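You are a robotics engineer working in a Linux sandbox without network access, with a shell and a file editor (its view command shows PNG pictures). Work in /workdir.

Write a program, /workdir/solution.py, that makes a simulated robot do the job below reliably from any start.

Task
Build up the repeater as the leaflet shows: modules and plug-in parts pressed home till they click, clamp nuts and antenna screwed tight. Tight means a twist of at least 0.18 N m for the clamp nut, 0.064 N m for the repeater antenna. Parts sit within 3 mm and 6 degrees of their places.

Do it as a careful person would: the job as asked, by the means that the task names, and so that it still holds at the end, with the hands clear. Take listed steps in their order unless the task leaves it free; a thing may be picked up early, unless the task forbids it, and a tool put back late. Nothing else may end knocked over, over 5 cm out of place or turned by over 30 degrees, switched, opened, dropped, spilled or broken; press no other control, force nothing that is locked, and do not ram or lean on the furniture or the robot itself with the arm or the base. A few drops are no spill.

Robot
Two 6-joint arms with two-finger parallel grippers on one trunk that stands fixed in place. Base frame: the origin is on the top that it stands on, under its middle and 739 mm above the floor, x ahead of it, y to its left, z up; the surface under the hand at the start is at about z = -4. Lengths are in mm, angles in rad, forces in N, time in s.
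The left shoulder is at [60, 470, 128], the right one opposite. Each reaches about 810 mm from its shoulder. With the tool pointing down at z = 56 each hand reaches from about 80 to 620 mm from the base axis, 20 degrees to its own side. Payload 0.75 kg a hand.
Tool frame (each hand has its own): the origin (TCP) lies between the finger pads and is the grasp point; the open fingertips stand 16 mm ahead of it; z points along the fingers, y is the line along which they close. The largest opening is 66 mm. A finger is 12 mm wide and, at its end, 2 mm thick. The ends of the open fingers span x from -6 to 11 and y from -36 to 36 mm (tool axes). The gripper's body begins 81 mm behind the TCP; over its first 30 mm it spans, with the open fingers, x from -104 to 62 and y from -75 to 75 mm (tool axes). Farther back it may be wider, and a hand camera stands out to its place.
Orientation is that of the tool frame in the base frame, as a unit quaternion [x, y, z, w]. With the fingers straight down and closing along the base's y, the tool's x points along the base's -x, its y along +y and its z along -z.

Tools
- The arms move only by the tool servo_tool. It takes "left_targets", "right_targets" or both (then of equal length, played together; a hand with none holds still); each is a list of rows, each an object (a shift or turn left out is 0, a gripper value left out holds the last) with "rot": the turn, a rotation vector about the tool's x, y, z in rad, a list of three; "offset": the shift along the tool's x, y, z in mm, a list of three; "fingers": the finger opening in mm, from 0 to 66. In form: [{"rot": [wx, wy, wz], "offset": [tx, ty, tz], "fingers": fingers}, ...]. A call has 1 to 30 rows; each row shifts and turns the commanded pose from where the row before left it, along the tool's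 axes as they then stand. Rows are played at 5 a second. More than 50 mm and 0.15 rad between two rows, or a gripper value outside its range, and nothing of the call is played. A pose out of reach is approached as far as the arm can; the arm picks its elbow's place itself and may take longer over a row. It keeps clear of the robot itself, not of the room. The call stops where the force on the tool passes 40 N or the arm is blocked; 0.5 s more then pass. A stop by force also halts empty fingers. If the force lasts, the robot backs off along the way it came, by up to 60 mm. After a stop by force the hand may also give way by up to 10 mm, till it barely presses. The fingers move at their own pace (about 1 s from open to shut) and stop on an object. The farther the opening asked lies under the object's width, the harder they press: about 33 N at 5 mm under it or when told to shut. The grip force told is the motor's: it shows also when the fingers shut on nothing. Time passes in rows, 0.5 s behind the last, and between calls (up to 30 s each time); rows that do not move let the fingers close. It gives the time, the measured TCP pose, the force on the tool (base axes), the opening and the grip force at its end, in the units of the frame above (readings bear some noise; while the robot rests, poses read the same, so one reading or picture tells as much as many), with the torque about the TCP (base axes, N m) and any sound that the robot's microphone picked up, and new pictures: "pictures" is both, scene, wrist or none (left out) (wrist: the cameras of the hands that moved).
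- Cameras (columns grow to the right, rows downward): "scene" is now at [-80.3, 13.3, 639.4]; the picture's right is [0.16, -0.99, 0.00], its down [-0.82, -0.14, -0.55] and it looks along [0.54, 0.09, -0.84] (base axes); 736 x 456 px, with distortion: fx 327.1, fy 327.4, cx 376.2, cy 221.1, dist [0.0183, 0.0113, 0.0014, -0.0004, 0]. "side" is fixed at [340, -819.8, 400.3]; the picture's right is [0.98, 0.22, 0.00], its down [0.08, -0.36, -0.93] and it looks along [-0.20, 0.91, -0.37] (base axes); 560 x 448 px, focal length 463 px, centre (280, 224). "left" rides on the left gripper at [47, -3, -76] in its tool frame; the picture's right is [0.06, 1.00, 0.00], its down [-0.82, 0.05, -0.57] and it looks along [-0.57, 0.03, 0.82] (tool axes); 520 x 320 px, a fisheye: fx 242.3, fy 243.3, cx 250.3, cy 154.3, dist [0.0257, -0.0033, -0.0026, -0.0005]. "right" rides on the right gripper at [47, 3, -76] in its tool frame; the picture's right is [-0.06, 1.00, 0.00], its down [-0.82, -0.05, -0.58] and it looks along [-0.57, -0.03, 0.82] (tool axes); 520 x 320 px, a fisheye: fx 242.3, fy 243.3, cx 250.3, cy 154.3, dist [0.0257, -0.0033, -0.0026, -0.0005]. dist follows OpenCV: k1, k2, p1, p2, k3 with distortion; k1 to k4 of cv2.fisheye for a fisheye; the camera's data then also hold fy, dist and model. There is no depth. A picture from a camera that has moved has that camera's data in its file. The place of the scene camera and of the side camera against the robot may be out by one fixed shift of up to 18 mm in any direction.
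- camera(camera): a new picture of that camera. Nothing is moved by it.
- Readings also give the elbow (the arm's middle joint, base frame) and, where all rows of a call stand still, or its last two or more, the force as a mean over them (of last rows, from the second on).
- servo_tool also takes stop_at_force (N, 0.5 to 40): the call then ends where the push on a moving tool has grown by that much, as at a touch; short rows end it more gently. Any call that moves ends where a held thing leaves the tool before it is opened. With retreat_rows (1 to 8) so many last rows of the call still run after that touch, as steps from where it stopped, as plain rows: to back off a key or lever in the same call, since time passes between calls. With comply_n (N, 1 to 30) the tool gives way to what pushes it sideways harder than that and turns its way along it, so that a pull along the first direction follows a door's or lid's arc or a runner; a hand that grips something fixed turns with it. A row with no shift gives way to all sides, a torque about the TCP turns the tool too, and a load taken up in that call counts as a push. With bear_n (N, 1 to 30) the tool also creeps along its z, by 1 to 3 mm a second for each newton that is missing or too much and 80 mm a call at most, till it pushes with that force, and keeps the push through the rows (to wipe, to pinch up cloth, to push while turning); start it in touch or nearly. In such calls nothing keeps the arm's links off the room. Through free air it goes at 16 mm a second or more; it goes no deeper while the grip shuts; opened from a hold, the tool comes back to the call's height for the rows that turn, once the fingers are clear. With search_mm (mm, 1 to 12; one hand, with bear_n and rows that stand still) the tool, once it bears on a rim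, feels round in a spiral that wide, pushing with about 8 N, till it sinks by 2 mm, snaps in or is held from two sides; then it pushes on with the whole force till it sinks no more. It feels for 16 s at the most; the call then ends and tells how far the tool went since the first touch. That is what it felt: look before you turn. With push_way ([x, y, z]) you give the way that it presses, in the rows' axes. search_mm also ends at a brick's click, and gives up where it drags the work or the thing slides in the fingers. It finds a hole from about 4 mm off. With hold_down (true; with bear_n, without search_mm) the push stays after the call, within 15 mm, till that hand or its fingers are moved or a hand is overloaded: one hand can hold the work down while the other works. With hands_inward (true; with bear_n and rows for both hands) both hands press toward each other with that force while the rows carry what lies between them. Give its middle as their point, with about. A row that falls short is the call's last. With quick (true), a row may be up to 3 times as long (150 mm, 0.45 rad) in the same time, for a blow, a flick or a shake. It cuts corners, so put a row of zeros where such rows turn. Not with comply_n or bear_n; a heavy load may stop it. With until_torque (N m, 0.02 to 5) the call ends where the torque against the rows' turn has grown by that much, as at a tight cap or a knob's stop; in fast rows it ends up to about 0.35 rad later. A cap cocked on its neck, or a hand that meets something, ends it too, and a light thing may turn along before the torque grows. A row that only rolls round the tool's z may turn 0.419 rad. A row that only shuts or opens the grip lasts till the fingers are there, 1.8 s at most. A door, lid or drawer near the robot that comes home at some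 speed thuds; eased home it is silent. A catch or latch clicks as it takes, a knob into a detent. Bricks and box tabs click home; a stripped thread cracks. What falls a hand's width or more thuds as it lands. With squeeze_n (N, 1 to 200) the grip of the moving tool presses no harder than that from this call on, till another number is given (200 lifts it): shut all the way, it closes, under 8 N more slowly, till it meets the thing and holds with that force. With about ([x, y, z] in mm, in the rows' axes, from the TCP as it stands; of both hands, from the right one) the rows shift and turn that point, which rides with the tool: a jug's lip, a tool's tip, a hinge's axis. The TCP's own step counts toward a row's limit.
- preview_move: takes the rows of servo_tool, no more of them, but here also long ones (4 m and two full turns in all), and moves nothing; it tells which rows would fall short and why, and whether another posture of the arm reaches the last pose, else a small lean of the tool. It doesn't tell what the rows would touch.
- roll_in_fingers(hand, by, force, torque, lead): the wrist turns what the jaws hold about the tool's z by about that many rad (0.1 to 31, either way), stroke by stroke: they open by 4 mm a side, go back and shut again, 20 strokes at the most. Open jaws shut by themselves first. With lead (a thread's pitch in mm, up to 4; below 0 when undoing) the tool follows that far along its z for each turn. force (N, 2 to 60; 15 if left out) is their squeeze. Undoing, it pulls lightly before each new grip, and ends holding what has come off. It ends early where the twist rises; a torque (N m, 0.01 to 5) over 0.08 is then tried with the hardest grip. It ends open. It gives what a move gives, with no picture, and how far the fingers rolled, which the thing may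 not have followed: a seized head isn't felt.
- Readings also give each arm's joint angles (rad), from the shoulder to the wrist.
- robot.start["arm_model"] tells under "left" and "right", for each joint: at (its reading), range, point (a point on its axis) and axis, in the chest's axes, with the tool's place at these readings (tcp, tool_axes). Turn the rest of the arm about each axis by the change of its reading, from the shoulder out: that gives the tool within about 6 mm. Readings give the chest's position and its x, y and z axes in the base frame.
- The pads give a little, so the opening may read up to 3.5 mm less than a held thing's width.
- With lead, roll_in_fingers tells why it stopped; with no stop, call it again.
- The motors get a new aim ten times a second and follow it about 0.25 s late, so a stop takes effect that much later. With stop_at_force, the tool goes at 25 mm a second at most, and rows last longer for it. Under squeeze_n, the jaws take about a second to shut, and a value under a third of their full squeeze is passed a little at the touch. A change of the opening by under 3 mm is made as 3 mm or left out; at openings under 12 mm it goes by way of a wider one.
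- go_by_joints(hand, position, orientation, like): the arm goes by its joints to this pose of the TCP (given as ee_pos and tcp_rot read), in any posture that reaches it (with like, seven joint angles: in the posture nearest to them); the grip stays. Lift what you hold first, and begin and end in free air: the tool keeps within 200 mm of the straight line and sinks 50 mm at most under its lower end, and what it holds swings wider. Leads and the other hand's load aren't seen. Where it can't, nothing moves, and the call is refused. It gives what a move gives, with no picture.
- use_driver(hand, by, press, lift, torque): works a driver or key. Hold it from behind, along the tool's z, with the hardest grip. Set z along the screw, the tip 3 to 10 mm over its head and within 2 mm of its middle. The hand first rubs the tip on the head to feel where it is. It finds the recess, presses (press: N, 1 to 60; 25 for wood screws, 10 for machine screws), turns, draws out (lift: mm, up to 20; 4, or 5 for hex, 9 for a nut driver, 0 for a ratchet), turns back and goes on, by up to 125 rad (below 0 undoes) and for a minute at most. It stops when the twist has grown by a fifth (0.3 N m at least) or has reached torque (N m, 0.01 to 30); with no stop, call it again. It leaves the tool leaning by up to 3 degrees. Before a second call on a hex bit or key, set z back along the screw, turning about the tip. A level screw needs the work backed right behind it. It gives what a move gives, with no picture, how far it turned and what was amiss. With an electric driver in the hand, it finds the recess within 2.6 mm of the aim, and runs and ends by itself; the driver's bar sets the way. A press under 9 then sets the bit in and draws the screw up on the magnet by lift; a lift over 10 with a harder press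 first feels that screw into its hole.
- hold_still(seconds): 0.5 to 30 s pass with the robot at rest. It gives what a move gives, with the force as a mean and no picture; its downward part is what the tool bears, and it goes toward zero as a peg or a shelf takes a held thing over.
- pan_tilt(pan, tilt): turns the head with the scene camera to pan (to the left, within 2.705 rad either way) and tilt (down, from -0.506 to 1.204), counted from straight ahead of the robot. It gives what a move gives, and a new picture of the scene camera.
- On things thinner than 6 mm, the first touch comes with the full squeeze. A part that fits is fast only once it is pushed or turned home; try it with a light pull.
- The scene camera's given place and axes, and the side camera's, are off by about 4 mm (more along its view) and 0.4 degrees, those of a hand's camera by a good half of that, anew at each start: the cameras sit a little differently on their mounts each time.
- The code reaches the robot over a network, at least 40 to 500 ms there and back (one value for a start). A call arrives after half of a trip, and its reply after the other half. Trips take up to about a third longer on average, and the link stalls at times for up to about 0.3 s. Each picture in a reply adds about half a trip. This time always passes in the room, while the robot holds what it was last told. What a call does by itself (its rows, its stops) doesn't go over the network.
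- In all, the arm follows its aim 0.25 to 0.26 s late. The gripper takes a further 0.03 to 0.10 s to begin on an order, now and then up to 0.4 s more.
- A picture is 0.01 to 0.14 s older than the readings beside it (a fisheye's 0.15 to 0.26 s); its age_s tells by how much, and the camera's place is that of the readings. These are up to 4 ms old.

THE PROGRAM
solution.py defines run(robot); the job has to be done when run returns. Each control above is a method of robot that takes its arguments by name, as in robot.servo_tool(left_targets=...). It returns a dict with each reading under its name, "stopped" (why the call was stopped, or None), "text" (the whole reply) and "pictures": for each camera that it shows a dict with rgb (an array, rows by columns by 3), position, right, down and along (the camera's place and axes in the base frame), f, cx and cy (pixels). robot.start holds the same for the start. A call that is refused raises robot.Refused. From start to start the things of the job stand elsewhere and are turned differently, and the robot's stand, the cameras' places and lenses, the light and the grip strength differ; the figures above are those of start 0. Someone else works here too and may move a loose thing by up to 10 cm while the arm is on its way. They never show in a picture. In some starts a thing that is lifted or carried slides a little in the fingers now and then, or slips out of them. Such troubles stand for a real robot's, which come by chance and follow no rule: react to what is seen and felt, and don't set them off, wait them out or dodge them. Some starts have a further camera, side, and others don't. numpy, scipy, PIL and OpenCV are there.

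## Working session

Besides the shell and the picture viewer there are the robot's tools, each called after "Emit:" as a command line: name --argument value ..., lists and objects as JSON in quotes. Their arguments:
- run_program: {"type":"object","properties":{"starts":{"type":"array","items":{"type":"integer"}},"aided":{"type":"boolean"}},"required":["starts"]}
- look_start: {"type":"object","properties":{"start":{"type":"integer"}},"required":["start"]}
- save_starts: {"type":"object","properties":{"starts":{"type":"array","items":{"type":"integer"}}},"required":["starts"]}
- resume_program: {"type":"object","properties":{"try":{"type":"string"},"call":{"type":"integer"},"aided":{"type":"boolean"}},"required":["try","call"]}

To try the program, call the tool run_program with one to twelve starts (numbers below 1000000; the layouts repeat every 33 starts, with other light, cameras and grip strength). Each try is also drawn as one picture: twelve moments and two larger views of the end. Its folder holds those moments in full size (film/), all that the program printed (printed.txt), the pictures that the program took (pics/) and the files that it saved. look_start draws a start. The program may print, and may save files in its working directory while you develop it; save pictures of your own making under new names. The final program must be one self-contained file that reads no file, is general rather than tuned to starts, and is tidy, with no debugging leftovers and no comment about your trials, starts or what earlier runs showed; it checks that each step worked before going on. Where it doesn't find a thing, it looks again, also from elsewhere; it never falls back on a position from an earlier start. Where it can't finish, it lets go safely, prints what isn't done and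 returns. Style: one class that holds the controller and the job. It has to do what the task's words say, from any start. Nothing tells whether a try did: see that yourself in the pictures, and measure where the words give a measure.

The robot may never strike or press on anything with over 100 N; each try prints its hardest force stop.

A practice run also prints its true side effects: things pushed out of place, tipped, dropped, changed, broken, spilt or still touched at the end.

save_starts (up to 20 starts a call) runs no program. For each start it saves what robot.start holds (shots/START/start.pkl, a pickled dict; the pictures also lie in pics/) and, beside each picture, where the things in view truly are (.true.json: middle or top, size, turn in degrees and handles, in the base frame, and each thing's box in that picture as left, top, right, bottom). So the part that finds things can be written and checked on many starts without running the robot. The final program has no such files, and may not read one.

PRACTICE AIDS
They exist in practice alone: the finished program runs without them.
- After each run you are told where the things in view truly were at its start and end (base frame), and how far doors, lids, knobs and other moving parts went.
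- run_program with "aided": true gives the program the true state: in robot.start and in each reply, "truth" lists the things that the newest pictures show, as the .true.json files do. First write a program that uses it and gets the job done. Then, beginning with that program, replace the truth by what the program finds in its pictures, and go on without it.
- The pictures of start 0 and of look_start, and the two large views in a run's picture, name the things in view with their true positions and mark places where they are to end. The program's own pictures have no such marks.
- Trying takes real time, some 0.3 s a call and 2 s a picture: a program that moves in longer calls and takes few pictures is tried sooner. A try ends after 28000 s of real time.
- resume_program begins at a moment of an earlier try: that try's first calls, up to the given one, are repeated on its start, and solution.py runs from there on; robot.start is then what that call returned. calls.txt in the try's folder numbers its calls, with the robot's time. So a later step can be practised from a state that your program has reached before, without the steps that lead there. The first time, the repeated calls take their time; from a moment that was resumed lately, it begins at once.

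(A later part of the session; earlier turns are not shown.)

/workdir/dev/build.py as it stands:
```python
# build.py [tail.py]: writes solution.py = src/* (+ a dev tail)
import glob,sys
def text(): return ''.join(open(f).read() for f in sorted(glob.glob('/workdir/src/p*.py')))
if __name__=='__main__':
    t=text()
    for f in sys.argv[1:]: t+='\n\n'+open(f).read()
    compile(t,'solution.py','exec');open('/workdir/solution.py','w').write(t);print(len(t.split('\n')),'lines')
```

```bash
cd /workdir && cat src/p7_plan.py; cat dev/tools.py; cat dev/ed.py dev/lg.sh dev/sum.py
```

```text
    # ------------------------------------------------------------ planning

    def grasp_costs(self, part, poses, usable, gape):
        """By pose, hand and grasp: how awkward it is to hold the part there; infinite where it can't be."""
        grasps, bodies = part.grasps, self.bodies(part)
        costs = np.full((len(poses), len(HANDS), len(usable)), np.inf)
        pairs = np.argwhere(usable & (poses[:, 2, :3] @ grasps.poses[:, :3, 2].T < -0.3))
        for batch in np.array_split(pairs, len(pairs) // 1500 + 1):
            for side, hand in enumerate(HANDS):
                tools = poses[batch[:, 0]] @ grasps.poses[batch[:, 1]]
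                joints = joints_for(hand, np.array([tools, tools @ shift(z=-STANDOFF), shift(z=part.lift) @ tools]))
                slack = np.where(abs(joints - joints[0]).max((0, 2)) < 0.7, joint_room(joints).min(0), -1)
                some = np.flatnonzero(slack > 0)
                _, fore, tool = arm_frames(hand, joints[:2, some])
                room = clearance(np.concatenate([balls_at(tool, HAND_BALLS), balls_at(fore, FOREARM_BALLS)], 2), bodies).min(0)
                some, room = some[room > 3], room[room > 3]
                widths, gaps = grasps.widths[batch[some, 1]], np.zeros(len(some))
                for width in np.unique(widths):
                    opening, alike = min(width + gape, OPEN), some[widths == width]
                    balls = np.vstack([finger_balls(opening)]
                                      + [finger_balls(opening)[::3] - (0, 0, back, 0) for back in (20, STANDOFF)])
                    gaps[widths == width] = np.minimum(clearance(balls_at(tools[alike], balls), bodies, 4.0),
                                                       self.own_room(hand, joints[:, alike], opening).min(0))
                cost = (0.06 * np.maximum(15 - room, 0) + 0.25 * (4 - gaps) + 4 * np.maximum(0.25 - slack[some], 0)
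                        + (1 + tools[some, 2, 2]) + 12 * stretch(joints[:, some]).max(0))
                costs[batch[some, 0], side, batch[some, 1]] = np.where(gaps > 0.3, cost, np.inf)
        return costs

    def free_spots(self, part):
        """Points on the table, well apart, with room for the part and the fingers."""
        x, y = np.meshgrid(np.arange(-360, 481, 20), np.arange(-260, 141, 20))
        feet = place(self.bench(), np.c_[x.ravel(), y.ravel(), 0 * x.ravel()])
        balls = np.c_[feet + 5 * EZ, np.full(len(feet), min(norm(part.size[[0, 2]]) / 2, 45))]
        room = clearance(balls[:, None], self.bodies(part)[1:], 70.0)
        reach = np.array([abs(norm(feet - shoulder) - 440) for shoulder in SHOULDERS.values()])
        merit = np.where(room > 18, room - 0.2 * reach.min(0) - 0.05 * reach.max(0), -np.inf)
        spots = []
        while len(spots) < 14 and np.isfinite(merit.max()):
            spots.append(feet[merit.argmax()])
            merit[norm(feet - spots[-1]) < 75] = -np.inf
        return spots

    def stops_for(self, part, rests):
        """Poses in which the part can be set down on the table in one of these ways."""
        stops = np.array([shift(*spot) @ turn("z", yaw * DEG) @ rest
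                          for spot in self.free_spots(part) for yaw in range(0, 360, 30) for rest in rests]).reshape(-1, 4, 4)
        return stops[clearance(balls_at(stops, part.balls), self.bodies(part)[1:]) > 15]

    def plan(self, part, aside=False):
        """The first move of the easiest way to the part's seat: a hand, a grasp and where to set it down, if at all.

        With aside the way has to lead over the table. None if there is no way.
        """
        grasps = part.grasps
        starts, seats = part.pose @ part.twins, self.chassis() @ part.seat @ part.twins
        first = self.grasp_costs(part, starts, np.ones(len(grasps.costs), bool), PICK_GAPE)
        if not np.isfinite(first).any():
            return None
        last = self.grasp_costs(part, shift(z=part.proud) @ seats, grasps.final, SEAT_GAPE)
        take, seat = first.min(0) + grasps.costs, last.min(0) + grasps.views
        onward, stops = seat, None
        for breadth in (30, 150):
            if (take + onward).min() < (5 + 2 * REGRASP if breadth > 30 else 5 * (not aside)):
                break
            usable = np.zeros(len(grasps.costs), bool)
            for costs in (*take, *(seat + grasps.costs)):
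                ranked = np.argsort(costs)[:np.isfinite(costs).sum()]
                usable[ranked[:breadth // 2]] = usable[ranked[::len(ranked) // breadth + 1]] = True
            usable[grasps.costs == 0] |= breadth > 30
            stops = self.stops_for(part, part.rests + [way for way in part.stands if abs(way[2, 0] * part.pose[2, 0]) > 0.9])
            middle = self.grasp_costs(part, stops, usable, PICK_GAPE)
            for _ in range(3):
                via = middle + (middle + grasps.costs + onward).min((1, 2), keepdims=True) + REGRASP
                onward = np.minimum(seat, via.min(0, initial=np.inf))
        total = take + (via.min(0, initial=np.inf) if aside else onward)
        if not np.isfinite(total.min()):
            return None
        side, grasp = np.unravel_index(total.argmin(), total.shape)
        part.pose = starts[first[:, side, grasp].argmin()]
        direct = onward[side, grasp] == seat[side, grasp] and not aside
        return Record(hand=HANDS[side], index=grasp, grasp=grasps.poses[grasp], width=grasps.widths[grasp], cost=total.min(),
                      twin=part.twins[last[:, side, grasp].argmin() * direct],
                      stop=None if direct else stops[via[:, side, grasp].argmin()])

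    def plan_touch(self, part, pose, point, way=0 * EX, width=0.0):
        """A hand and a tool pose that put the fingertips, a width apart, on a point of the part's top, and can go on by a way."""
        yaw, lean = (a.ravel() * DEG for a in np.meshgrid(range(0, 360, 15), range(-60, 61, 6)))
        edge = np.clip(lean / 0.3, -1, 1) * (4.85 if way.any() else 0)
        poses = shift(*point) @ shift(z=(4.85 - abs(edge)) * abs(np.sin(lean))) @ turn("z", heading(pose[:2, 0]) + yaw)
        poses = poses @ turn("y", np.pi + lean) @ shift(edge) @ shift(*-FINGER_TIP)
        others, costs = self.bodies(part), []
        for hand in HANDS:
            joints = joints_for(hand, np.array([poses, shift(*way) @ poses, shift(z=30) @ poses, shift(*way + 30 * EZ) @ poses]))
            slack = np.where(abs(joints - joints[0]).max((0, 2)) < 1, joint_room(joints).min(0), -1)
            room = np.minimum(self.room_at(hand, joints[0], width, others + [(part.model, shift(z=-3) @ pose)]),
                              self.room_at(hand, joints[1], width, others))
            cost = (3 * abs(lean) + 6 * np.maximum(0.3 - slack, 0) + np.maximum(2.5 - room, 0) + 0.6 * (hand != self.busy)
                    + 0.1 * abs(joints[0] - self.joints(hand)).sum(1) + 12 * stretch(joints[:2]).max(0))
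            costs.append(np.where((slack > 0) & (room > 0), cost, np.inf))
        side, best = np.unravel_index(np.argmin(costs), (len(HANDS), len(poses)))
        return Record(hand=HANDS[side], pose=poses[best], way=way, width=width) if np.isfinite(costs[side][best]) else None

    def plan_drag(self, part):
        """A touch that drags the part along a free, straight way to where more grasps reach it."""
        yaws, lengths = np.arange(0, 360, 20) * DEG + heading(self.bench()[:2, 0]), np.arange(0, 121, 5)
        ways = lengths[:, None, None] * turn("z", yaws)[:, :3, 0]
        poses = shift(*np.moveaxis(ways, -1, 0)) @ part.pose
        room = clearance(balls_at(shift(z=4) @ poses, part.balls), self.bodies(part), 1.0)
        ends = (np.minimum.accumulate(room) > room[0] - 1.5) & (lengths[:, None] % 30 == 0) & (lengths[:, None] > 0)
        ends[ends] = [not unsound(part, pose, self.hiders(part)) for pose in poses[ends]]
        costs = self.grasp_costs(part, (poses[ends][:, None] @ part.twins).reshape(-1, 4, 4), part.grasps.costs < 0.4, PICK_GAPE)
        counts = np.isfinite(costs).sum((1, 2)).reshape(-1, len(part.twins)).sum(1)
        spare = clearance(balls_at(poses[ends], part.balls), self.bodies(part)[1:], 40.0)
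        body, longest = part.model.boxes[0], part.pose[:3, part.size.argmax()] * part.size.max()
        points = place(part.pose, part.middle if part.kind == "antenna" else body.mean(0)) + np.outer((0, -0.2, 0.2), longest)
        width = 5.0 * (min((body[1] - body[0])[abs(part.pose[2, :3]) < 0.8]) > 17)
        for way in ways[ends][np.argsort(norm(ways[ends]) / 300 - spare / 100 - counts / counts.max(initial=1))][:8]:
            for point in on_top(points - 2 * unit(way), [(part.model, part.pose)]):
                touch = self.plan_touch(part, part.pose, point, way, width) if np.isfinite(point[2]) else None
                if touch:
                    return touch
        raise RuntimeError("the fingers can't get at it")
# dev helpers; needs the names of the solution in the same namespace
import pickle,json,time,sys,os,traceback
sys.path.insert(0,'/workdir/dev')
from mont import mont
np.set_printoptions(precision=2,suppress=True,linewidth=200)
U=np.array([1,1,1,57.3,57.3,57.3])
def loadpic(path):
    d=json.load(open(path.replace('.png','.json'))); d['rgb']=cv2.imread(path)[...,::-1].copy(); return d
def draw(sights,sc=2,crop=None,gamma=.75,text=None):
    v=sights[0].view;im=(255*(np.clip(v.rgb[...,::-1],0,255)/255)**gamma).astype(np.uint8)
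    im=cv2.resize(im,None,fx=sc,fy=sc,interpolation=cv2.INTER_CUBIC);allp=[]
    for s in sights:
        l=outline(s)
        if not len(l.pixels):continue
        g,c=find_edges(v,l,np.full(len(l.pixels),2.5));allp.append(l.pixels)
        for p,gg,cc in zip(l.pixels,g,c):
            q=((p+.5)*sc-.5)*4
            cv2.circle(im,(int(q[0]),int(q[1])),4,(0,255,0) if cc>.5 and abs(gg)<1.2 else (0,255,255) if cc>.5 else (0,0,255),-1,cv2.LINE_AA,2)
    if crop:
        c=(allp[0].mean(0)*sc).astype(int) if allp else np.array(im.shape[1::-1])//2
        w,h=(crop,crop) if np.isscalar(crop) else crop
        x=int(np.clip(c[0]-w//2,0,max(im.shape[1]-w,0)));y=int(np.clip(c[1]-h//2,0,max(im.shape[0]-h,0)));im=im[y:y+h,x:x+w].copy()
    if text: cv2.putText(im,text,(4,14),0,.45,(0,0,0),3);cv2.putText(im,text,(4,14),0,.45,(255,255,255),1)
    return im
def truth(s):
    return json.load(open(f'/workdir/shots/{s}/pics/000_scene.true.json'))['things']
class Rec:
    """logs every call and reply (pictures as png bytes)"""
    def __init__(s,robot):
        s.r=robot;s.start=robot.start;s.Refused=robot.Refused;s.f=open('log.pkl','wb');s.n=0;s.last=robot.start;s.put('start',{},robot.start)
        s.out=open('dbg.txt','w');s.truth=robot.start.get('truth')
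    def say(s,*a):
        print(f"#{s.n} {s.last['time_s']:.0f}",*a,file=s.out,flush=True)
    def put(s,name,kw,r):
        r=dict(r);r['pictures']={c:dict(p,rgb=cv2.imencode('.png',np.asarray(p['rgb'],np.uint8))[1]) for c,p in (r.get('pictures') or {}).items()}
        pickle.dump((name,kw,r),s.f);s.f.flush()
    def __getattr__(s,name):
        def f(**kw):
            try:r=getattr(s.r,name)(**kw)
            except s.r.Refused as e:
                s.say('REFUSED',name,e);s.put(name,kw,{'refused':str(e)});raise
            s.n+=1;s.last=r if 'time_s' in r else s.last;s.put(name,kw,r)
            if r.get('pictures'):s.truth=r.get('truth')
            ex=[l for l in r['text'].split('\n') if l.strip() and not l.startswith(('time_s','left_','right_','chest','head pan','left joints allow','right joints allow','stops so far'))]
            if ex or r['stopped']:s.say(f"   {name}:",str(r['stopped'])[:60],'|',' / '.join(ex)[:500])
            return r
        return f
def readlog(run):
    f=open(f'/workdir/runs/{run}/log.pkl','rb');L=[]
    while True:
        try:n,kw,r=pickle.load(f)
        except EOFError:return L
        L.append((n,kw,r))
def pic(r,c):
    return dict(r['pictures'][c],rgb=cv2.imdecode(r['pictures'][c]['rgb'],1))
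def slim(v):
    return dict(vars(v),rgb=cv2.imencode('.png',np.clip(v.rgb+.5,0,255).astype(np.uint8))[1],clear=cv2.imencode('.png',v.clear.astype(np.uint8))[1],slopes={})
def fat(d):
    v=Record(**{'leniency':.5 if d.get('lenient') else .3,**d})
    if v.rgb.ndim<3:v.rgb=cv2.imdecode(v.rgb,1);v.clear=cv2.imdecode(v.clear,0)>0
    v.clear=v.clear.copy();v.rgb=v.rgb.astype(np.float32);v.slopes={};return balanced(v) if vars(v).pop('soft',1) is None else v
def readspy(run):
    f=open(f'/workdir/runs/{run}/spy.pkl','rb');L=[]
    while True:
        try:L.append(pickle.load(f))
        except EOFError:return L
def restore(j,path):
    d=pickle.load(open('/workdir/runs/'+path,'rb'))
    for p,q,h in zip(j.parts,d.pop('parts'),d.pop('held')):
        vars(p).update(q)
        if h:j.held=p
    vars(j).update(d)
    if len(j.state)<34:j.state=np.r_[j.state,0,0,0];j.doubt=np.pad(j.doubt,(0,3))+np.diag(np.r_[np.zeros(31),1e-2,1e-2,1e-6])
def sub(f,a,b,n=1):
    f='/workdir/'+f if '/' in f else __import__('glob').glob(f'/workdir/src/{f}_*.py')[0]
    t=open(f).read();assert t.count(a)>=1,('missing',a[:60]);assert n==0 or t.count(a)==n,(t.count(a),a[:60]);open(f,'w').write(t.replace(a,b))
def swap(f,name,new):
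    """replace def name (function or method) by new text"""
    import re
    f='/workdir/'+f if '/' in f else __import__('glob').glob(f'/workdir/src/{f}_*.py')[0]
    L=open(f).read().split('\n');i=[k for k,l in enumerate(L) if re.match(rf'(    )?def {name}\(',l)];assert len(i)==1,(name,i);i=i[0]
    ind=len(L[i])-len(L[i].lstrip());k=i+1
    while k<len(L) and (not L[k].strip() or len(L[k])-len(L[k].lstrip())>ind):k+=1
    while not L[k-1].strip():k-=1
    new=new.strip('\n').split('\n') if new.strip() else []
    if not new:
        while k<len(L)-1 and not L[k].strip():k+=1
    open(f,'w').write('\n'.join(L[:i]+new+L[k:]))
import glob as _g
def S(a,b,n=1):
    fs=[f for f in sorted(_g.glob('/workdir/src/p*.py')) if a in open(f).read()]
    if len(fs)!=1 and not(fs and n==0):return print('FAILED',len(fs),a[:70])
    for f in fs:
        try:sub(f[9:],a,b,n)
        except AssertionError as e:print('FAILED',e)
def W(name,new):
    fs=[f for f in _g.glob('/workdir/src/p*.py') if f'def {name}(' in open(f).read()]
    if len(fs)!=1:return print('FAILED',name)
    swap(fs[0][9:],name,new)
#!/bin/bash
# lg.sh RUN FROM TO [exclude-regex]
awk -F'[# ]' -v a=$2 -v b=$3 '$2>=a && $2<=b' /workdir/runs/$1/dbg.txt | grep -v -E "${4:-SNAP|register True}" | sed 's/  */ /g;s/\[ /[/g;s/ \]/]/g' | cut -c1-${W:-140}
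# sum.py regex RUN... : per part summary
import sys,re
for run in sys.argv[2:]:
    cur=None
    for l in open(f'/workdir/runs/{run}/dbg.txt'):
        m=re.match(r'#(\d+) (\d+) (.*)',l)
        if not m:continue
        n,t,s=int(m[1]),int(m[2]),m[3].strip();nums=lambda:[float(x) for x in re.findall(r'-?\d+\.?\d*',s)]
        if s.startswith('BEGIN'):cur=[f'{run[9:]}#{n} {s[6:]}:'];t0=t;name=s[6:]
        elif cur is None:continue
        elif s.startswith('PLAN'):cur.append('P'+re.search(r' (l|r)(eft|ight) w',s)[1]+re.search(r'w\d+',s)[0]+re.search(r' -?\d+>-?\d+',s)[0])
        elif s.startswith('miss'):v=nums();cur.append(f'({v[0]:.1f},{v[1]:.1f} h{v[2]:.1f} f{v[8]:.0f})')
        elif s.startswith('SLID'):v=nums();cur.append(f'SLID{sum(x*x for x in v[2:5])**.5:.0f}/{sum(x*x for x in v[5:8])**.5:.0f}')
        elif s.startswith(('press','push')):v=nums();cur.append(f'{"pH"[s[1]=="u"]}{v[0]:.0f}:{v[3]:.0f}')
        elif s.startswith(('CALL','NOPLAN','SEARCH')):cur.append(s.split()[s[0]=='C'])
        elif s.startswith('settle'):v=nums();cur.append(f'set{v[2]:.0f}')
        elif s.startswith('inspect'):cur.append(f'i{nums()[0]*100:.0f}')
        elif 'heard' in s:cur.append('<'+re.search(r'heard: *(\w+)',s)[1]+'>')
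        elif s.startswith('MISHAP'):cur.append('!'+s[7:][-38:])
        elif s.startswith('stroke'):v=nums();cur.append(f's{v[1]:.2f}{"T" if "True" in s else "F"}'.replace('0.','.') if v[1] else '')
        elif s.startswith(('DONE','GAVE')):
            if re.search(sys.argv[1],name):print(' '.join(filter(None,cur)),f'{t-t0}s',s[:4]*(s[0]=='G'))
            cur=None
```

```bash
cd /workdir && cp -r src src_bak_ctx14 && python dev/build.py && cp solution.py final_034.py && grep -n "open(" solution.py | head; df -h /workdir | tail -1
```

```text
2176 lines
/dev/vda        252G   18G   64G  22% /
```

Emit:
run_program --starts '[330,331,334,337,338,342,346,348,351,352,354,358]'

```text
start 330: the program ran to its end; ended at 2132 s after 831 calls; force stops 0; side effects: none; picture: runs/034_start330/film.png
truly, at the start (base frame, mm): clamp bar middle [161.0, 145.0, 15.0], turned -85.0 degrees; power module middle [397.0, 431.0, 14.0], turned -105.0 degrees; receiver module middle [53.0, 224.0, 14.0], turned -87.0 degrees; control module middle [349.0, 658.0, 14.0], turned -66.0 degrees; transmitter module middle [250.0, 441.0, 14.0], turned 163.0 degrees; orange link plug middle [68.0, -215.0, 4.0], turned -21.0 degrees; white link plug middle [44.0, 114.0, 4.0], turned 87.0 degrees; black link plug middle [518.0, -197.0, 4.0], turned -178.0 degrees; purple channel crystal middle [196.0, -341.0, 4.0], turned 0.0 degrees; teal channel crystal middle [156.0, -282.0, 4.0], turned 41.0 degrees; pink channel crystal middle [445.0, -99.0, 4.0], turned 82.0 degrees; brown channel crystal middle [174.0, -83.0, 4.0], turned 15.0 degrees; blade fuse middle [404.0, 89.0, 3.0], turned 170.0 degrees; blade fuse middle [280.0, -305.0, 3.0], turned -114.0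 degrees; plan key middle [222.0, -251.0, 29.0], turned -89.0 degrees; squelch knob middle [161.0, -22.0, 7.0], turned -41.0 degrees
truly, at the end (base frame, mm): clamp bar middle [333.0, 142.0, 75.0], turned -89.0 degrees; power module middle [286.0, 219.0, 40.0], turned -89.0 degrees; receiver module middle [287.0, 167.0, 40.0], turned -89.0 degrees; control module middle [288.0, 115.0, 45.0], turned -89.0 degrees; transmitter module middle [289.0, 63.0, 40.0], turned -89.0 degrees; orange link plug middle [239.0, 192.0, 75.0], turned 90.0 degrees; white link plug middle [239.0, 140.0, 75.0], turned 90.0 degrees; black link plug middle [240.0, 88.0, 75.0], turned -89.0 degrees; purple channel crystal middle [271.0, 166.0, 78.0], turned -89.0 degrees; teal channel crystal middle [301.0, 167.0, 78.0], turned 90.0 degrees; pink channel crystal middle [273.0, 62.0, 78.0], turned 91.0 degrees; brown channel crystal middle [303.0, 63.0, 78.0], turned 90.0 degrees; blade fuse middle [300.0, 219.0, 76.0], turned 90.0 degrees; blade fuse middle [270.0, 219.0, 76.0], turned -89.0 degrees; plan key middle [272.0, 114.0, 83.0], turned -90.0 degrees; squelch knob middle [302.0, 115.0, 79.0], turned 179.0 degrees
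The repeater is built up.

start 331: the program ran to its end; ended at 2204 s after 852 calls; force stops 2, the hardest at 40 N; side effects: none; picture: runs/034_start331/film.png
truly, at the start (base frame, mm): clamp bar middle [186.0, 216.0, 16.0], turned -72.0 degrees; power module middle [382.0, 532.0, 15.0], turned -4.0 degrees; receiver module middle [100.0, 240.0, 15.0], turned -174.0 degrees; control module middle [142.0, 660.0, 15.0], turned 168.0 degrees; transmitter module middle [209.0, 478.0, 15.0], turned -170.0 degrees; orange link plug middle [95.0, -58.0, 5.0], turned 165.0 degrees; white link plug middle [366.0, -245.0, 5.0], turned -155.0 degrees; black link plug middle [429.0, -244.0, 5.0], turned -148.0 degrees; purple channel crystal middle [199.0, 34.0, 5.0], turned 49.0 degrees; teal channel crystal middle [531.0, -47.0, 5.0], turned -37.0 degrees; pink channel crystal middle [449.0, 66.0, 5.0], turned 61.0 degrees; brown channel crystal middle [47.0, 93.0, 5.0], turned -49.0 degrees; blade fuse middle [478.0, -64.0, 4.0], turned 118.0 degrees; blade fuse middle [202.0, -55.0, 4.0], turned -26.0 degrees; plan key middle [284.0, -192.0, 30.0], turned -85.0 degrees; squelch knob middle [528.0, -105.0, 8.0], turned -96.0 degrees
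truly, at the end (base frame, mm): clamp bar middle [364.0, 207.0, 76.0], turned -85.0 degrees; power module middle [312.0, 280.0, 41.0], turned -85.0 degrees; receiver module middle [317.0, 228.0, 41.0], turned -85.0 degrees; control module middle [322.0, 177.0, 46.0], turned -85.0 degrees; transmitter module middle [326.0, 125.0, 41.0], turned -85.0 degrees; orange link plug middle [267.0, 250.0, 76.0], turned 94.0 degrees; white link plug middle [272.0, 198.0, 76.0], turned 94.0 degrees; black link plug middle [276.0, 147.0, 76.0], turned 94.0 degrees; purple channel crystal middle [301.0, 227.0, 79.0], turned 95.0 degrees; teal channel crystal middle [331.0, 230.0, 79.0], turned 94.0 degrees; pink channel crystal middle [310.0, 124.0, 79.0], turned 94.0 degrees; brown channel crystal middle [340.0, 126.0, 79.0], turned 94.0 degrees; blade fuse middle [297.0, 279.0, 77.0], turned -85.0 degrees; blade fuse middle [326.0, 281.0, 77.0], turned 94.0 degrees; plan key middle [306.0, 175.0, 84.0], turned -84.0 degrees; squelch knob middle [336.0, 178.0, 80.0], turned -123.0 degrees
transmitter module, attempt 1: stopped in row 4 (left hand): the force on the tool passed its limit at 40 N (the readings are from after the stop); the commanded pose is now the measured one
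The repeater is built up.

start 334: the program ran to its end; ended at 2428 s after 845 calls; force stops 0; side effects: none; picture: runs/034_start334/film.png
truly, at the start (base frame, mm): clamp bar middle [225.0, 92.0, 7.0], turned -92.0 degrees; power module middle [269.0, 552.0, 6.0], turned 141.0 degrees; receiver module middle [93.0, 270.0, 6.0], turned 145.0 degrees; control module middle [420.0, 265.0, 6.0], turned 95.0 degrees; transmitter module middle [437.0, 389.0, 6.0], turned -152.0 degrees; orange link plug middle [574.0, -272.0, -4.0], turned -179.0 degrees; white link plug middle [169.0, -47.0, -4.0], turned 93.0 degrees; black link plug middle [328.0, -91.0, -4.0], turned 163.0 degrees; purple channel crystal middle [489.0, -20.0, -4.0], turned 43.0 degrees; teal channel crystal middle [568.0, -192.0, -4.0], turned -88.0 degrees; pink channel crystal middle [194.0, -126.0, -4.0], turned 107.0 degrees; brown channel crystal middle [190.0, -276.0, -4.0], turned -47.0 degrees; blade fuse middle [141.0, 85.0, -5.0], turned -114.0 degrees; blade fuse middle [166.0, -188.0, -5.0], turned -31.0 degrees; plan key middle [331.0, -323.0, 21.0], turned -86.0 degrees; squelch knob middle [570.0, -339.0, -1.0], turned 73.0 degrees
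truly, at the end (base frame, mm): clamp bar middle [419.0, 73.0, 67.0], turned -86.0 degrees; power module middle [367.0, 149.0, 32.0], turned -86.0 degrees; receiver module middle [371.0, 97.0, 32.0], turned -86.0 degrees; control module middle [375.0, 45.0, 37.0], turned -86.0 degrees; transmitter module middle [378.0, -7.0, 32.0], turned -86.0 degrees; orange link plug middle [321.0, 119.0, 67.0], turned 94.0 degrees; white link plug middle [325.0, 67.0, 67.0], turned 94.0 degrees; black link plug middle [328.0, 16.0, 67.0], turned 94.0 degrees; purple channel crystal middle [355.0, 96.0, 70.0], turned 94.0 degrees; teal channel crystal middle [385.0, 98.0, 70.0], turned 94.0 degrees; pink channel crystal middle [362.0, -8.0, 70.0], turned 94.0 degrees; brown channel crystal middle [392.0, -6.0, 70.0], turned 94.0 degrees; blade fuse middle [351.0, 147.0, 68.0], turned 94.0 degrees; blade fuse middle [381.0, 149.0, 68.0], turned 93.0 degrees; plan key middle [359.0, 44.0, 75.0], turned -84.0 degrees; squelch knob middle [389.0, 46.0, 71.0], turned 29.0 degrees
clamp bar, attempt 1: stopped in row 5 (left hand): the held thing left the tool; the commanded pose is now the measured one
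The repeater is built up.

start 337: the program ran to its end; ended at 2035 s after 741 calls; force stops 0; side effects: none; picture: runs/034_start337/film.png
truly, at the start (base frame, mm): clamp bar middle [231.0, 76.0, 12.0], turned -89.0 degrees; power module middle [399.0, 345.0, 11.0], turned 88.0 degrees; receiver module middle [481.0, 118.0, 11.0], turned -176.0 degrees; control module middle [229.0, 511.0, 11.0], turned -136.0 degrees; transmitter module middle [221.0, 355.0, 11.0], turned 116.0 degrees; orange link plug middle [601.0, -219.0, 1.0], turned 177.0 degrees; white link plug middle [234.0, -399.0, 1.0], turned 5.0 degrees; black link plug middle [143.0, 31.0, 1.0], turned 122.0 degrees; purple channel crystal middle [131.0, -34.0, 1.0], turned 73.0 degrees; teal channel crystal middle [168.0, 169.0, 1.0], turned 50.0 degrees; pink channel crystal middle [407.0, -381.0, 1.0], turned 87.0 degrees; brown channel crystal middle [193.0, -66.0, 1.0], turned -170.0 degrees; blade fuse middle [217.0, -121.0, 0.0], turned -159.0 degrees; blade fuse middle [159.0, -188.0, 0.0], turned -136.0 degrees; plan key middle [307.0, -327.0, 26.0], turned -87.0 degrees; squelch knob middle [211.0, -334.0, 4.0], turned 119.0 degrees
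truly, at the end (base frame, mm): clamp bar middle [405.0, 67.0, 72.0], turned -88.0 degrees; power module middle [356.0, 144.0, 37.0], turned -87.0 degrees; receiver module middle [359.0, 92.0, 37.0], turned -88.0 degrees; control module middle [361.0, 40.0, 42.0], turned -87.0 degrees; transmitter module middle [364.0, -12.0, 37.0], turned -87.0 degrees; orange link plug middle [310.0, 116.0, 72.0], turned 92.0 degrees; white link plug middle [312.0, 64.0, 72.0], turned 92.0 degrees; black link plug middle [314.0, 11.0, 72.0], turned 92.0 degrees; purple channel crystal middle [343.0, 91.0, 75.0], turned 93.0 degrees; teal channel crystal middle [373.0, 92.0, 75.0], turned 92.0 degrees; pink channel crystal middle [348.0, -13.0, 75.0], turned 93.0 degrees; brown channel crystal middle [378.0, -11.0, 75.0], turned 93.0 degrees; blade fuse middle [370.0, 144.0, 73.0], turned 92.0 degrees; blade fuse middle [340.0, 143.0, 73.0], turned 93.0 degrees; plan key middle [345.0, 39.0, 80.0], turned -86.0 degrees; squelch knob middle [375.0, 40.0, 76.0], turned -124.0 degrees
The repeater is built up.

start 338: the program ran to its end; ended at 2441 s after 878 calls; force stops 0; side effects: none; picture: runs/034_start338/film.png
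truly, at the start (base frame, mm): clamp bar middle [220.0, 192.0, 13.0], turned -89.0 degrees; power module middle [405.0, 482.0, 26.0], turned -81.0 degrees; receiver module middle [76.0, 301.0, 12.0], turned 79.0 degrees; control module middle [277.0, 615.0, 12.0], turned -53.0 degrees; transmitter module middle [389.0, 355.0, 12.0], turned 99.0 degrees; orange link plug middle [572.0, -132.0, 2.0], turned 126.0 degrees; white link plug middle [448.0, -324.0, 2.0], turned 179.0 degrees; black link plug middle [109.0, -135.0, 2.0], turned -135.0 degrees; purple channel crystal middle [188.0, -240.0, 2.0], turned 149.0 degrees; teal channel crystal middle [98.0, 50.0, 2.0], turned 1.0 degrees; pink channel crystal middle [212.0, -78.0, 2.0], turned -114.0 degrees; brown channel crystal middle [136.0, -292.0, 2.0], turned -43.0 degrees; blade fuse middle [176.0, 24.0, 1.0], turned 6.0 degrees; blade fuse middle [450.0, 11.0, 1.0], turned 129.0 degrees; plan key middle [295.0, -271.0, 27.0], turned -86.0 degrees; squelch knob middle [238.0, -33.0, 5.0], turned -174.0 degrees
truly, at the end (base frame, mm): clamp bar middle [386.0, 124.0, 73.0], turned 93.0 degrees; power module middle [336.0, 200.0, 38.0], turned -87.0 degrees; receiver module middle [339.0, 148.0, 38.0], turned -87.0 degrees; control module middle [342.0, 96.0, 43.0], turned -87.0 degrees; transmitter module middle [345.0, 44.0, 38.0], turned -87.0 degrees; orange link plug middle [290.0, 171.0, 73.0], turned 93.0 degrees; white link plug middle [292.0, 120.0, 73.0], turned 93.0 degrees; black link plug middle [296.0, 68.0, 73.0], turned 93.0 degrees; purple channel crystal middle [323.0, 147.0, 76.0], turned 93.0 degrees; teal channel crystal middle [353.0, 149.0, 76.0], turned 93.0 degrees; pink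 channel crystal middle [329.0, 44.0, 76.0], turned 94.0 degrees; brown channel crystal middle [359.0, 45.0, 76.0], turned 94.0 degrees; blade fuse middle [320.0, 199.0, 74.0], turned -86.0 degrees; blade fuse middle [350.0, 201.0, 75.0], turned 93.0 degrees; plan key middle [326.0, 95.0, 81.0], turned -88.0 degrees; squelch knob middle [356.0, 97.0, 77.0], turned -65.0 degrees
receiver module, attempt 1: it is not where it was
antenna, attempt 1: the fingers are blocked
The repeater is built up.

start 342: the program ran to its end; ended at 2082 s after 740 calls; force stops 0; side effects: none; picture: runs/034_start342/film.png
truly, at the start (base frame, mm): clamp bar middle [201.0, -26.0, 8.0], turned -87.0 degrees; power module middle [163.0, 266.0, 7.0], turned 26.0 degrees; receiver module middle [353.0, 234.0, 7.0], turned -80.0 degrees; control module middle [240.0, 422.0, 7.0], turned 7.0 degrees; transmitter module middle [407.0, 371.0, 7.0], turned -12.0 degrees; orange link plug middle [460.0, -72.0, -3.0], turned -129.0 degrees; white link plug middle [500.0, -186.0, -3.0], turned 132.0 degrees; black link plug middle [437.0, 2.0, -3.0], turned 107.0 degrees; purple channel crystal middle [566.0, -303.0, -4.0], turned -122.0 degrees; teal channel crystal middle [629.0, -211.0, -4.0], turned 133.0 degrees; pink channel crystal middle [655.0, -355.0, -4.0], turned -74.0 degrees; brown channel crystal middle [118.0, -14.0, -4.0], turned 57.0 degrees; blade fuse middle [217.0, -210.0, -5.0], turned -178.0 degrees; blade fuse middle [522.0, -397.0, -5.0], turned 174.0 degrees; plan key middle [307.0, -368.0, 22.0], turned -83.0 degrees; squelch knob middle [299.0, -417.0, 0.0], turned 37.0 degrees
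truly, at the end (base frame, mm): clamp bar middle [376.0, 34.0, 67.0], turned -83.0 degrees; power module middle [321.0, 106.0, 32.0], turned -83.0 degrees; receiver module middle [328.0, 54.0, 32.0], turned -83.0 degrees; control module middle [334.0, 2.0, 37.0], turned -83.0 degrees; transmitter module middle [340.0, -49.0, 33.0], turned -83.0 degrees; orange link plug middle [277.0, 74.0, 68.0], turned 96.0 degrees; white link plug middle [283.0, 23.0, 68.0], turned 96.0 degrees; black link plug middle [289.0, -29.0, 68.0], turned 98.0 degrees; purple channel crystal middle [312.0, 52.0, 71.0], turned 98.0 degrees; teal channel crystal middle [342.0, 56.0, 70.0], turned 97.0 degrees; pink channel crystal middle [324.0, -51.0, 71.0], turned 97.0 degrees; brown channel crystal middle [354.0, -48.0, 71.0], turned 97.0 degrees; blade fuse middle [335.0, 108.0, 69.0], turned 97.0 degrees; blade fuse middle [306.0, 104.0, 68.0], turned 97.0 degrees; plan key middle [318.0, 0.0, 76.0], turned 96.0 degrees; squelch knob middle [348.0, 4.0, 72.0], turned -77.0 degrees
orange link, attempt 1: the fingers did not close on it
The repeater is built up.

start 346: the program ran to its end; ended at 3424 s after 1045 calls; force stops 0; side effects: none; picture: runs/034_start346/film.png
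truly, at the start (base frame, mm): clamp bar middle [121.0, 16.0, 11.0], turned -94.0 degrees; power module middle [274.0, 496.0, 10.0], turned 163.0 degrees; receiver module middle [243.0, 236.0, 10.0], turned -88.0 degrees; control module middle [153.0, 347.0, 10.0], turned -69.0 degrees; transmitter module middle [376.0, 353.0, 10.0], turned -1.0 degrees; orange link plug middle [35.0, -132.0, 0.0], turned 92.0 degrees; white link plug middle [183.0, -186.0, 0.0], turned 112.0 degrees; black link plug middle [141.0, -323.0, 0.0], turned 160.0 degrees; purple channel crystal middle [411.0, -35.0, -1.0], turned -83.0 degrees; teal channel crystal middle [535.0, -192.0, -1.0], turned -124.0 degrees; pink channel crystal middle [111.0, -179.0, -1.0], turned 46.0 degrees; brown channel crystal middle [205.0, -411.0, -1.0], turned -105.0 degrees; blade fuse middle [376.0, -119.0, -2.0], turned 107.0 degrees; blade fuse middle [182.0, -7.0, -2.0], turned -17.0 degrees; plan key middle [253.0, -352.0, 25.0], turned -86.0 degrees; squelch knob middle [451.0, -340.0, 3.0], turned 178.0 degrees
truly, at the end (base frame, mm): clamp bar middle [342.0, 45.0, 70.0], turned 94.0 degrees; power module middle [292.0, 119.0, 35.0], turned -86.0 degrees; receiver module middle [296.0, 68.0, 35.0], turned -86.0 degrees; control module middle [299.0, 16.0, 40.0], turned -86.0 degrees; transmitter module middle [302.0, -36.0, 36.0], turned -86.0 degrees; orange link plug middle [246.0, 91.0, 71.0], turned 95.0 degrees; white link plug middle [249.0, 39.0, 71.0], turned 95.0 degrees; black link plug middle [253.0, -13.0, 71.0], turned 94.0 degrees; purple channel crystal middle [280.0, 67.0, 74.0], turned 94.0 degrees; teal channel crystal middle [310.0, 69.0, 73.0], turned 94.0 degrees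; pink channel crystal middle [287.0, -37.0, 74.0], turned 94.0 degrees; brown channel crystal middle [316.0, -35.0, 74.0], turned 94.0 degrees; blade fuse middle [276.0, 119.0, 72.0], turned -86.0 degrees; blade fuse middle [306.0, 121.0, 72.0], turned 93.0 degrees; plan key middle [253.0, -352.0, 25.0], turned -86.0 degrees; squelch knob middle [451.0, -340.0, 3.0], turned 178.0 degrees
front fuse, attempt 1: the fingers did not close on it
front fuse, attempt 2: stopped in row 3 (right hand): the held thing left the tool; the commanded pose is now the measured one
front fuse, attempt 3: it does not click
squelch knob, attempt 1: it is not seen
squelch knob, attempt 2: it is not seen
squelch knob, attempt 3: it is not seen
squelch knob, attempt 4: it is not seen
squelch knob, attempt 5: it is not seen
squelch knob, attempt 6: it is not seen
squelch knob, attempt 7: it is not seen
squelch knob, attempt 8: it is not seen
Not done: squelch knob, plan key, antenna.

start 348: the program ran to its end; ended at 1816 s after 747 calls; force stops 0; side effects: none; picture: runs/034_start348/film.png
truly, at the start (base frame, mm): clamp bar middle [164.0, 91.0, 8.0], turned -72.0 degrees; power module middle [290.0, 498.0, 7.0], turned 35.0 degrees; receiver module middle [391.0, 308.0, 7.0], turned -78.0 degrees; control module middle [483.0, 438.0, 7.0], turned -161.0 degrees; transmitter module middle [195.0, 298.0, 7.0], turned -96.0 degrees; orange link plug middle [471.0, -50.0, -3.0], turned -63.0 degrees; white link plug middle [129.0, -154.0, -3.0], turned 135.0 degrees; black link plug middle [582.0, -272.0, -3.0], turned -53.0 degrees; purple channel crystal middle [73.0, -227.0, -3.0], turned 174.0 degrees; teal channel crystal middle [508.0, -247.0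, -3.0], turned 27.0 degrees; pink channel crystal middle [97.0, -275.0, -3.0], turned -109.0 degrees; brown channel crystal middle [459.0, -363.0, -3.0], turned -104.0 degrees; blade fuse middle [538.0, -336.0, -4.0], turned 36.0 degrees; blade fuse middle [198.0, -257.0, -4.0], turned -117.0 degrees; plan key middle [272.0, -301.0, 22.0], turned -90.0 degrees; squelch knob middle [391.0, -275.0, 18.0], turned 32.0 degrees
truly, at the end (base frame, mm): clamp bar middle [385.0, 89.0, 68.0], turned -90.0 degrees; power module middle [339.0, 168.0, 33.0], turned -89.0 degrees; receiver module middle [339.0, 116.0, 33.0], turned -90.0 degrees; control module middle [340.0, 64.0, 38.0], turned -90.0 degrees; transmitter module middle [340.0, 12.0, 33.0], turned -89.0 degrees; orange link plug middle [291.0, 141.0, 68.0], turned 90.0 degrees; white link plug middle [291.0, 90.0, 68.0], turned 90.0 degrees; black link plug middle [292.0, 38.0, 68.0], turned 91.0 degrees; purple channel crystal middle [323.0, 116.0, 71.0], turned 91.0 degrees; teal channel crystal middle [353.0, 116.0, 71.0], turned 92.0 degrees; pink channel crystal middle [324.0, 12.0, 71.0], turned 91.0 degrees; brown channel crystal middle [354.0, 12.0, 71.0], turned 90.0 degrees; blade fuse middle [353.0, 168.0, 69.0], turned 90.0 degrees; blade fuse middle [323.0, 168.0, 69.0], turned -89.0 degrees; plan key middle [324.0, 64.0, 76.0], turned -90.0 degrees; squelch knob middle [354.0, 64.0, 72.0], turned 153.0 degrees
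The repeater is built up.

start 351: the program ran to its end; ended at 2153 s after 822 calls; force stops 0; side effects: none; picture: runs/034_start351/film.png
truly, at the start (base frame, mm): clamp bar middle [244.0, -12.0, 15.0], turned -87.0 degrees; power module middle [444.0, 236.0, 14.0], turned 0.0 degrees; receiver module middle [293.0, 319.0, 14.0], turned -54.0 degrees; control module middle [238.0, 485.0, 14.0], turned -162.0 degrees; transmitter module middle [237.0, 191.0, 14.0], turned -97.0 degrees; orange link plug middle [102.0, -181.0, 4.0], turned 174.0 degrees; white link plug middle [149.0, -322.0, 4.0], turned -21.0 degrees; black link plug middle [165.0, 50.0, 4.0], turned -16.0 degrees; purple channel crystal middle [157.0, -129.0, 4.0], turned -162.0 degrees; teal channel crystal middle [531.0, -302.0, 4.0], turned -180.0 degrees; pink channel crystal middle [550.0, -347.0, 4.0], turned 117.0 degrees; brown channel crystal middle [476.0, -73.0, 4.0], turned -75.0 degrees; blade fuse middle [460.0, 70.0, 3.0], turned 144.0 degrees; blade fuse middle [282.0, -478.0, 3.0], turned -9.0 degrees; plan key middle [307.0, -389.0, 29.0], turned -86.0 degrees; squelch knob middle [214.0, -164.0, 7.0], turned 77.0 degrees
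truly, at the end (base frame, mm): clamp bar middle [397.0, 8.0, 75.0], turned -86.0 degrees; power module middle [347.0, 83.0, 40.0], turned -86.0 degrees; receiver module middle [350.0, 31.0, 40.0], turned -87.0 degrees; control module middle [354.0, -21.0, 45.0], turned -86.0 degrees; transmitter module middle [357.0, -73.0, 40.0], turned -86.0 degrees; orange link plug middle [301.0, 54.0, 75.0], turned 94.0 degrees; white link plug middle [304.0, 2.0, 75.0], turned 94.0 degrees; black link plug middle [307.0, -50.0, 75.0], turned 94.0 degrees; purple channel crystal middle [335.0, 30.0, 78.0], turned 93.0 degrees; teal channel crystal middle [365.0, 32.0, 78.0], turned 94.0 degrees; pink channel crystal middle [341.0, -74.0, 78.0], turned 94.0 degrees; brown channel crystal middle [371.0, -72.0, 78.0], turned 94.0 degrees; blade fuse middle [361.0, 84.0, 76.0], turned 94.0 degrees; blade fuse middle [331.0, 82.0, 77.0], turned 93.0 degrees; plan key middle [338.0, -23.0, 84.0], turned -86.0 degrees; squelch knob middle [368.0, -20.0, 79.0], turned -11.0 degrees
rear fuse, attempt 1: it hangs by its edge
The repeater is built up.

start 352: the program ran to its end; ended at 1985 s after 791 calls; force stops 0; side effects: none; picture: runs/034_start352/film.png
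truly, at the start (base frame, mm): clamp bar middle [258.0, -7.0, 17.0], turned -89.0 degrees; power module middle [414.0, 310.0, 16.0], turned -133.0 degrees; receiver module middle [287.0, 205.0, 16.0], turned 109.0 degrees; control module middle [484.0, 467.0, 16.0], turned 61.0 degrees; transmitter module middle [215.0, 347.0, 16.0], turned 154.0 degrees; orange link plug middle [205.0, -432.0, 6.0], turned -79.0 degrees; white link plug middle [195.0, -108.0, 6.0], turned 22.0 degrees; black link plug middle [212.0, -252.0, 6.0], turned 162.0 degrees; purple channel crystal middle [70.0, -285.0, 5.0], turned 45.0 degrees; teal channel crystal middle [159.0, 105.0, 5.0], turned -161.0 degrees; pink channel crystal middle [563.0, -244.0, 5.0], turned 125.0 degrees; brown channel crystal middle [493.0, -115.0, 5.0], turned -156.0 degrees; blade fuse middle [557.0, -420.0, 4.0], turned -48.0 degrees; blade fuse middle [520.0, -335.0, 4.0], turned -67.0 degrees; plan key middle [299.0, -381.0, 31.0], turned -91.0 degrees; squelch knob middle [389.0, -177.0, 27.0], turned 97.0 degrees
truly, at the end (base frame, mm): clamp bar middle [419.0, 7.0, 77.0], turned -91.0 degrees; power module middle [375.0, 86.0, 42.0], turned -91.0 degrees; receiver module middle [374.0, 34.0, 42.0], turned -91.0 degrees; control module middle [373.0, -18.0, 47.0], turned -91.0 degrees; transmitter module middle [373.0, -70.0, 42.0], turned -91.0 degrees; orange link plug middle [327.0, 61.0, 77.0], turned 89.0 degrees; white link plug middle [326.0, 9.0, 77.0], turned 89.0 degrees; black link plug middle [325.0, -43.0, 77.0], turned 89.0 degrees; purple channel crystal middle [358.0, 34.0, 80.0], turned 90.0 degrees; teal channel crystal middle [388.0, 34.0, 80.0], turned 89.0 degrees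; pink channel crystal middle [357.0, -70.0, 80.0], turned 90.0 degrees; brown channel crystal middle [387.0, -70.0, 80.0], turned 89.0 degrees; blade fuse middle [359.0, 86.0, 78.0], turned 89.0 degrees; blade fuse middle [389.0, 86.0, 78.0], turned 87.0 degrees; plan key middle [357.0, -18.0, 85.0], turned -91.0 degrees; squelch knob middle [387.0, -18.0, 81.0], turned -36.0 degrees
The repeater is built up.

start 354: the program ran to its end; ended at 2678 s after 978 calls; force stops 1, the hardest at 40 N; side effects: none; picture: runs/034_start354/film.png
truly, at the start (base frame, mm): clamp bar middle [252.0, 185.0, 16.0], turned -93.0 degrees; power module middle [455.0, 568.0, 15.0], turned 14.0 degrees; receiver module middle [431.0, 425.0, 15.0], turned -54.0 degrees; control module middle [323.0, 597.0, 15.0], turned -3.0 degrees; transmitter module middle [284.0, 458.0, 15.0], turned 96.0 degrees; orange link plug middle [138.0, -41.0, 5.0], turned 128.0 degrees; white link plug middle [469.0, 30.0, 5.0], turned -14.0 degrees; black link plug middle [503.0, -60.0, 5.0], turned -3.0 degrees; purple channel crystal middle [117.0, -226.0, 5.0], turned -90.0 degrees; teal channel crystal middle [483.0, 121.0, 5.0], turned 128.0 degrees; pink channel crystal middle [239.0, -87.0, 5.0], turned 173.0 degrees; brown channel crystal middle [176.0, 68.0, 5.0], turned -176.0 degrees; blade fuse middle [206.0, -200.0, 4.0], turned 135.0 degrees; blade fuse middle [502.0, -223.0, 4.0], turned -1.0 degrees; plan key middle [275.0, -191.0, 30.0], turned -94.0 degrees; squelch knob middle [526.0, -149.0, 8.0], turned -157.0 degrees
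truly, at the end (base frame, mm): clamp bar middle [420.0, 189.0, 76.0], turned 85.0 degrees; power module middle [380.0, 270.0, 41.0], turned -94.0 degrees; receiver module middle [376.0, 218.0, 41.0], turned -95.0 degrees; control module middle [372.0, 166.0, 46.0], turned -94.0 degrees; transmitter module middle [368.0, 114.0, 41.0], turned -95.0 degrees; orange link plug middle [331.0, 247.0, 76.0], turned 85.0 degrees; white link plug middle [326.0, 196.0, 76.0], turned 85.0 degrees; black link plug middle [322.0, 144.0, 76.0], turned 85.0 degrees; purple channel crystal middle [360.0, 219.0, 79.0], turned 86.0 degrees; teal channel crystal middle [390.0, 217.0, 79.0], turned 85.0 degrees; pink channel crystal middle [352.0, 115.0, 79.0], turned 85.0 degrees; brown channel crystal middle [382.0, 113.0, 79.0], turned 85.0 degrees; blade fuse middle [365.0, 271.0, 78.0], turned 86.0 degrees; blade fuse middle [395.0, 269.0, 77.0], turned 86.0 degrees; plan key middle [357.0, 167.0, 85.0], turned -94.0 degrees; squelch knob middle [386.0, 165.0, 80.0], turned -164.0 degrees
power module, attempt 1: stopped in row 11 (left hand): the held thing left the tool; the commanded pose is now the measured one
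power module, attempt 2: stopped in row 4 (left hand): the force on the tool passed its limit at 40 N (the readings are from after the stop); the commanded pose is now the measured one
transmitter module, attempt 1: it does not stand in its seat
plan key, attempt 1: it does not go in
The repeater is built up.

start 358: the program ran to its end; ended at 2377 s after 878 calls; force stops 0; side effects: none; picture: runs/034_start358/film.png
truly, at the start (base frame, mm): clamp bar middle [203.0, 83.0, 13.0], turned -89.0 degrees; power module middle [360.0, 607.0, 12.0], turned -47.0 degrees; receiver module middle [99.0, 113.0, 12.0], turned 7.0 degrees; control module middle [420.0, 368.0, 12.0], turned -87.0 degrees; transmitter module middle [258.0, 307.0, 12.0], turned 28.0 degrees; orange link plug middle [130.0, -231.0, 2.0], turned 125.0 degrees; white link plug middle [167.0, -326.0, 2.0], turned 128.0 degrees; black link plug middle [456.0, 47.0, 2.0], turned 52.0 degrees; purple channel crystal middle [137.0, -25.0, 2.0], turned 8.0 degrees; teal channel crystal middle [236.0, 96.0, 2.0], turned 23.0 degrees; pink channel crystal middle [217.0, -182.0, 2.0], turned -37.0 degrees; brown channel crystal middle [531.0, -206.0, 2.0], turned -100.0 degrees; blade fuse middle [236.0, -8.0, 1.0], turned 48.0 degrees; blade fuse middle [215.0, -93.0, 1.0], turned -77.0 degrees; plan key middle [272.0, -307.0, 27.0], turned -89.0 degrees; squelch knob middle [319.0, -392.0, 6.0], turned -4.0 degrees
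truly, at the end (base frame, mm): clamp bar middle [384.0, 85.0, 73.0], turned 91.0 degrees; power module middle [337.0, 162.0, 38.0], turned -89.0 degrees; receiver module middle [338.0, 110.0, 38.0], turned -89.0 degrees; control module middle [339.0, 58.0, 43.0], turned -89.0 degrees; transmitter module middle [339.0, 6.0, 38.0], turned -89.0 degrees; orange link plug middle [290.0, 136.0, 73.0], turned 91.0 degrees; white link plug middle [290.0, 84.0, 73.0], turned 91.0 degrees; black link plug middle [291.0, 32.0, 73.0], turned 90.0 degrees; purple channel crystal middle [322.0, 110.0, 76.0], turned 91.0 degrees; teal channel crystal middle [352.0, 110.0, 76.0], turned 91.0 degrees; pink channel crystal middle [323.0, 6.0, 76.0], turned 92.0 degrees; brown channel crystal middle [353.0, 6.0, 76.0], turned 91.0 degrees; blade fuse middle [321.0, 162.0, 75.0], turned 90.0 degrees; blade fuse middle [351.0, 162.0, 74.0], turned 91.0 degrees; plan key middle [323.0, 58.0, 81.0], turned -90.0 degrees; squelch knob middle [353.0, 58.0, 77.0], turned -145.0 degrees
rear fuse, attempt 1: it hangs by its edge
The repeater is built up.
```

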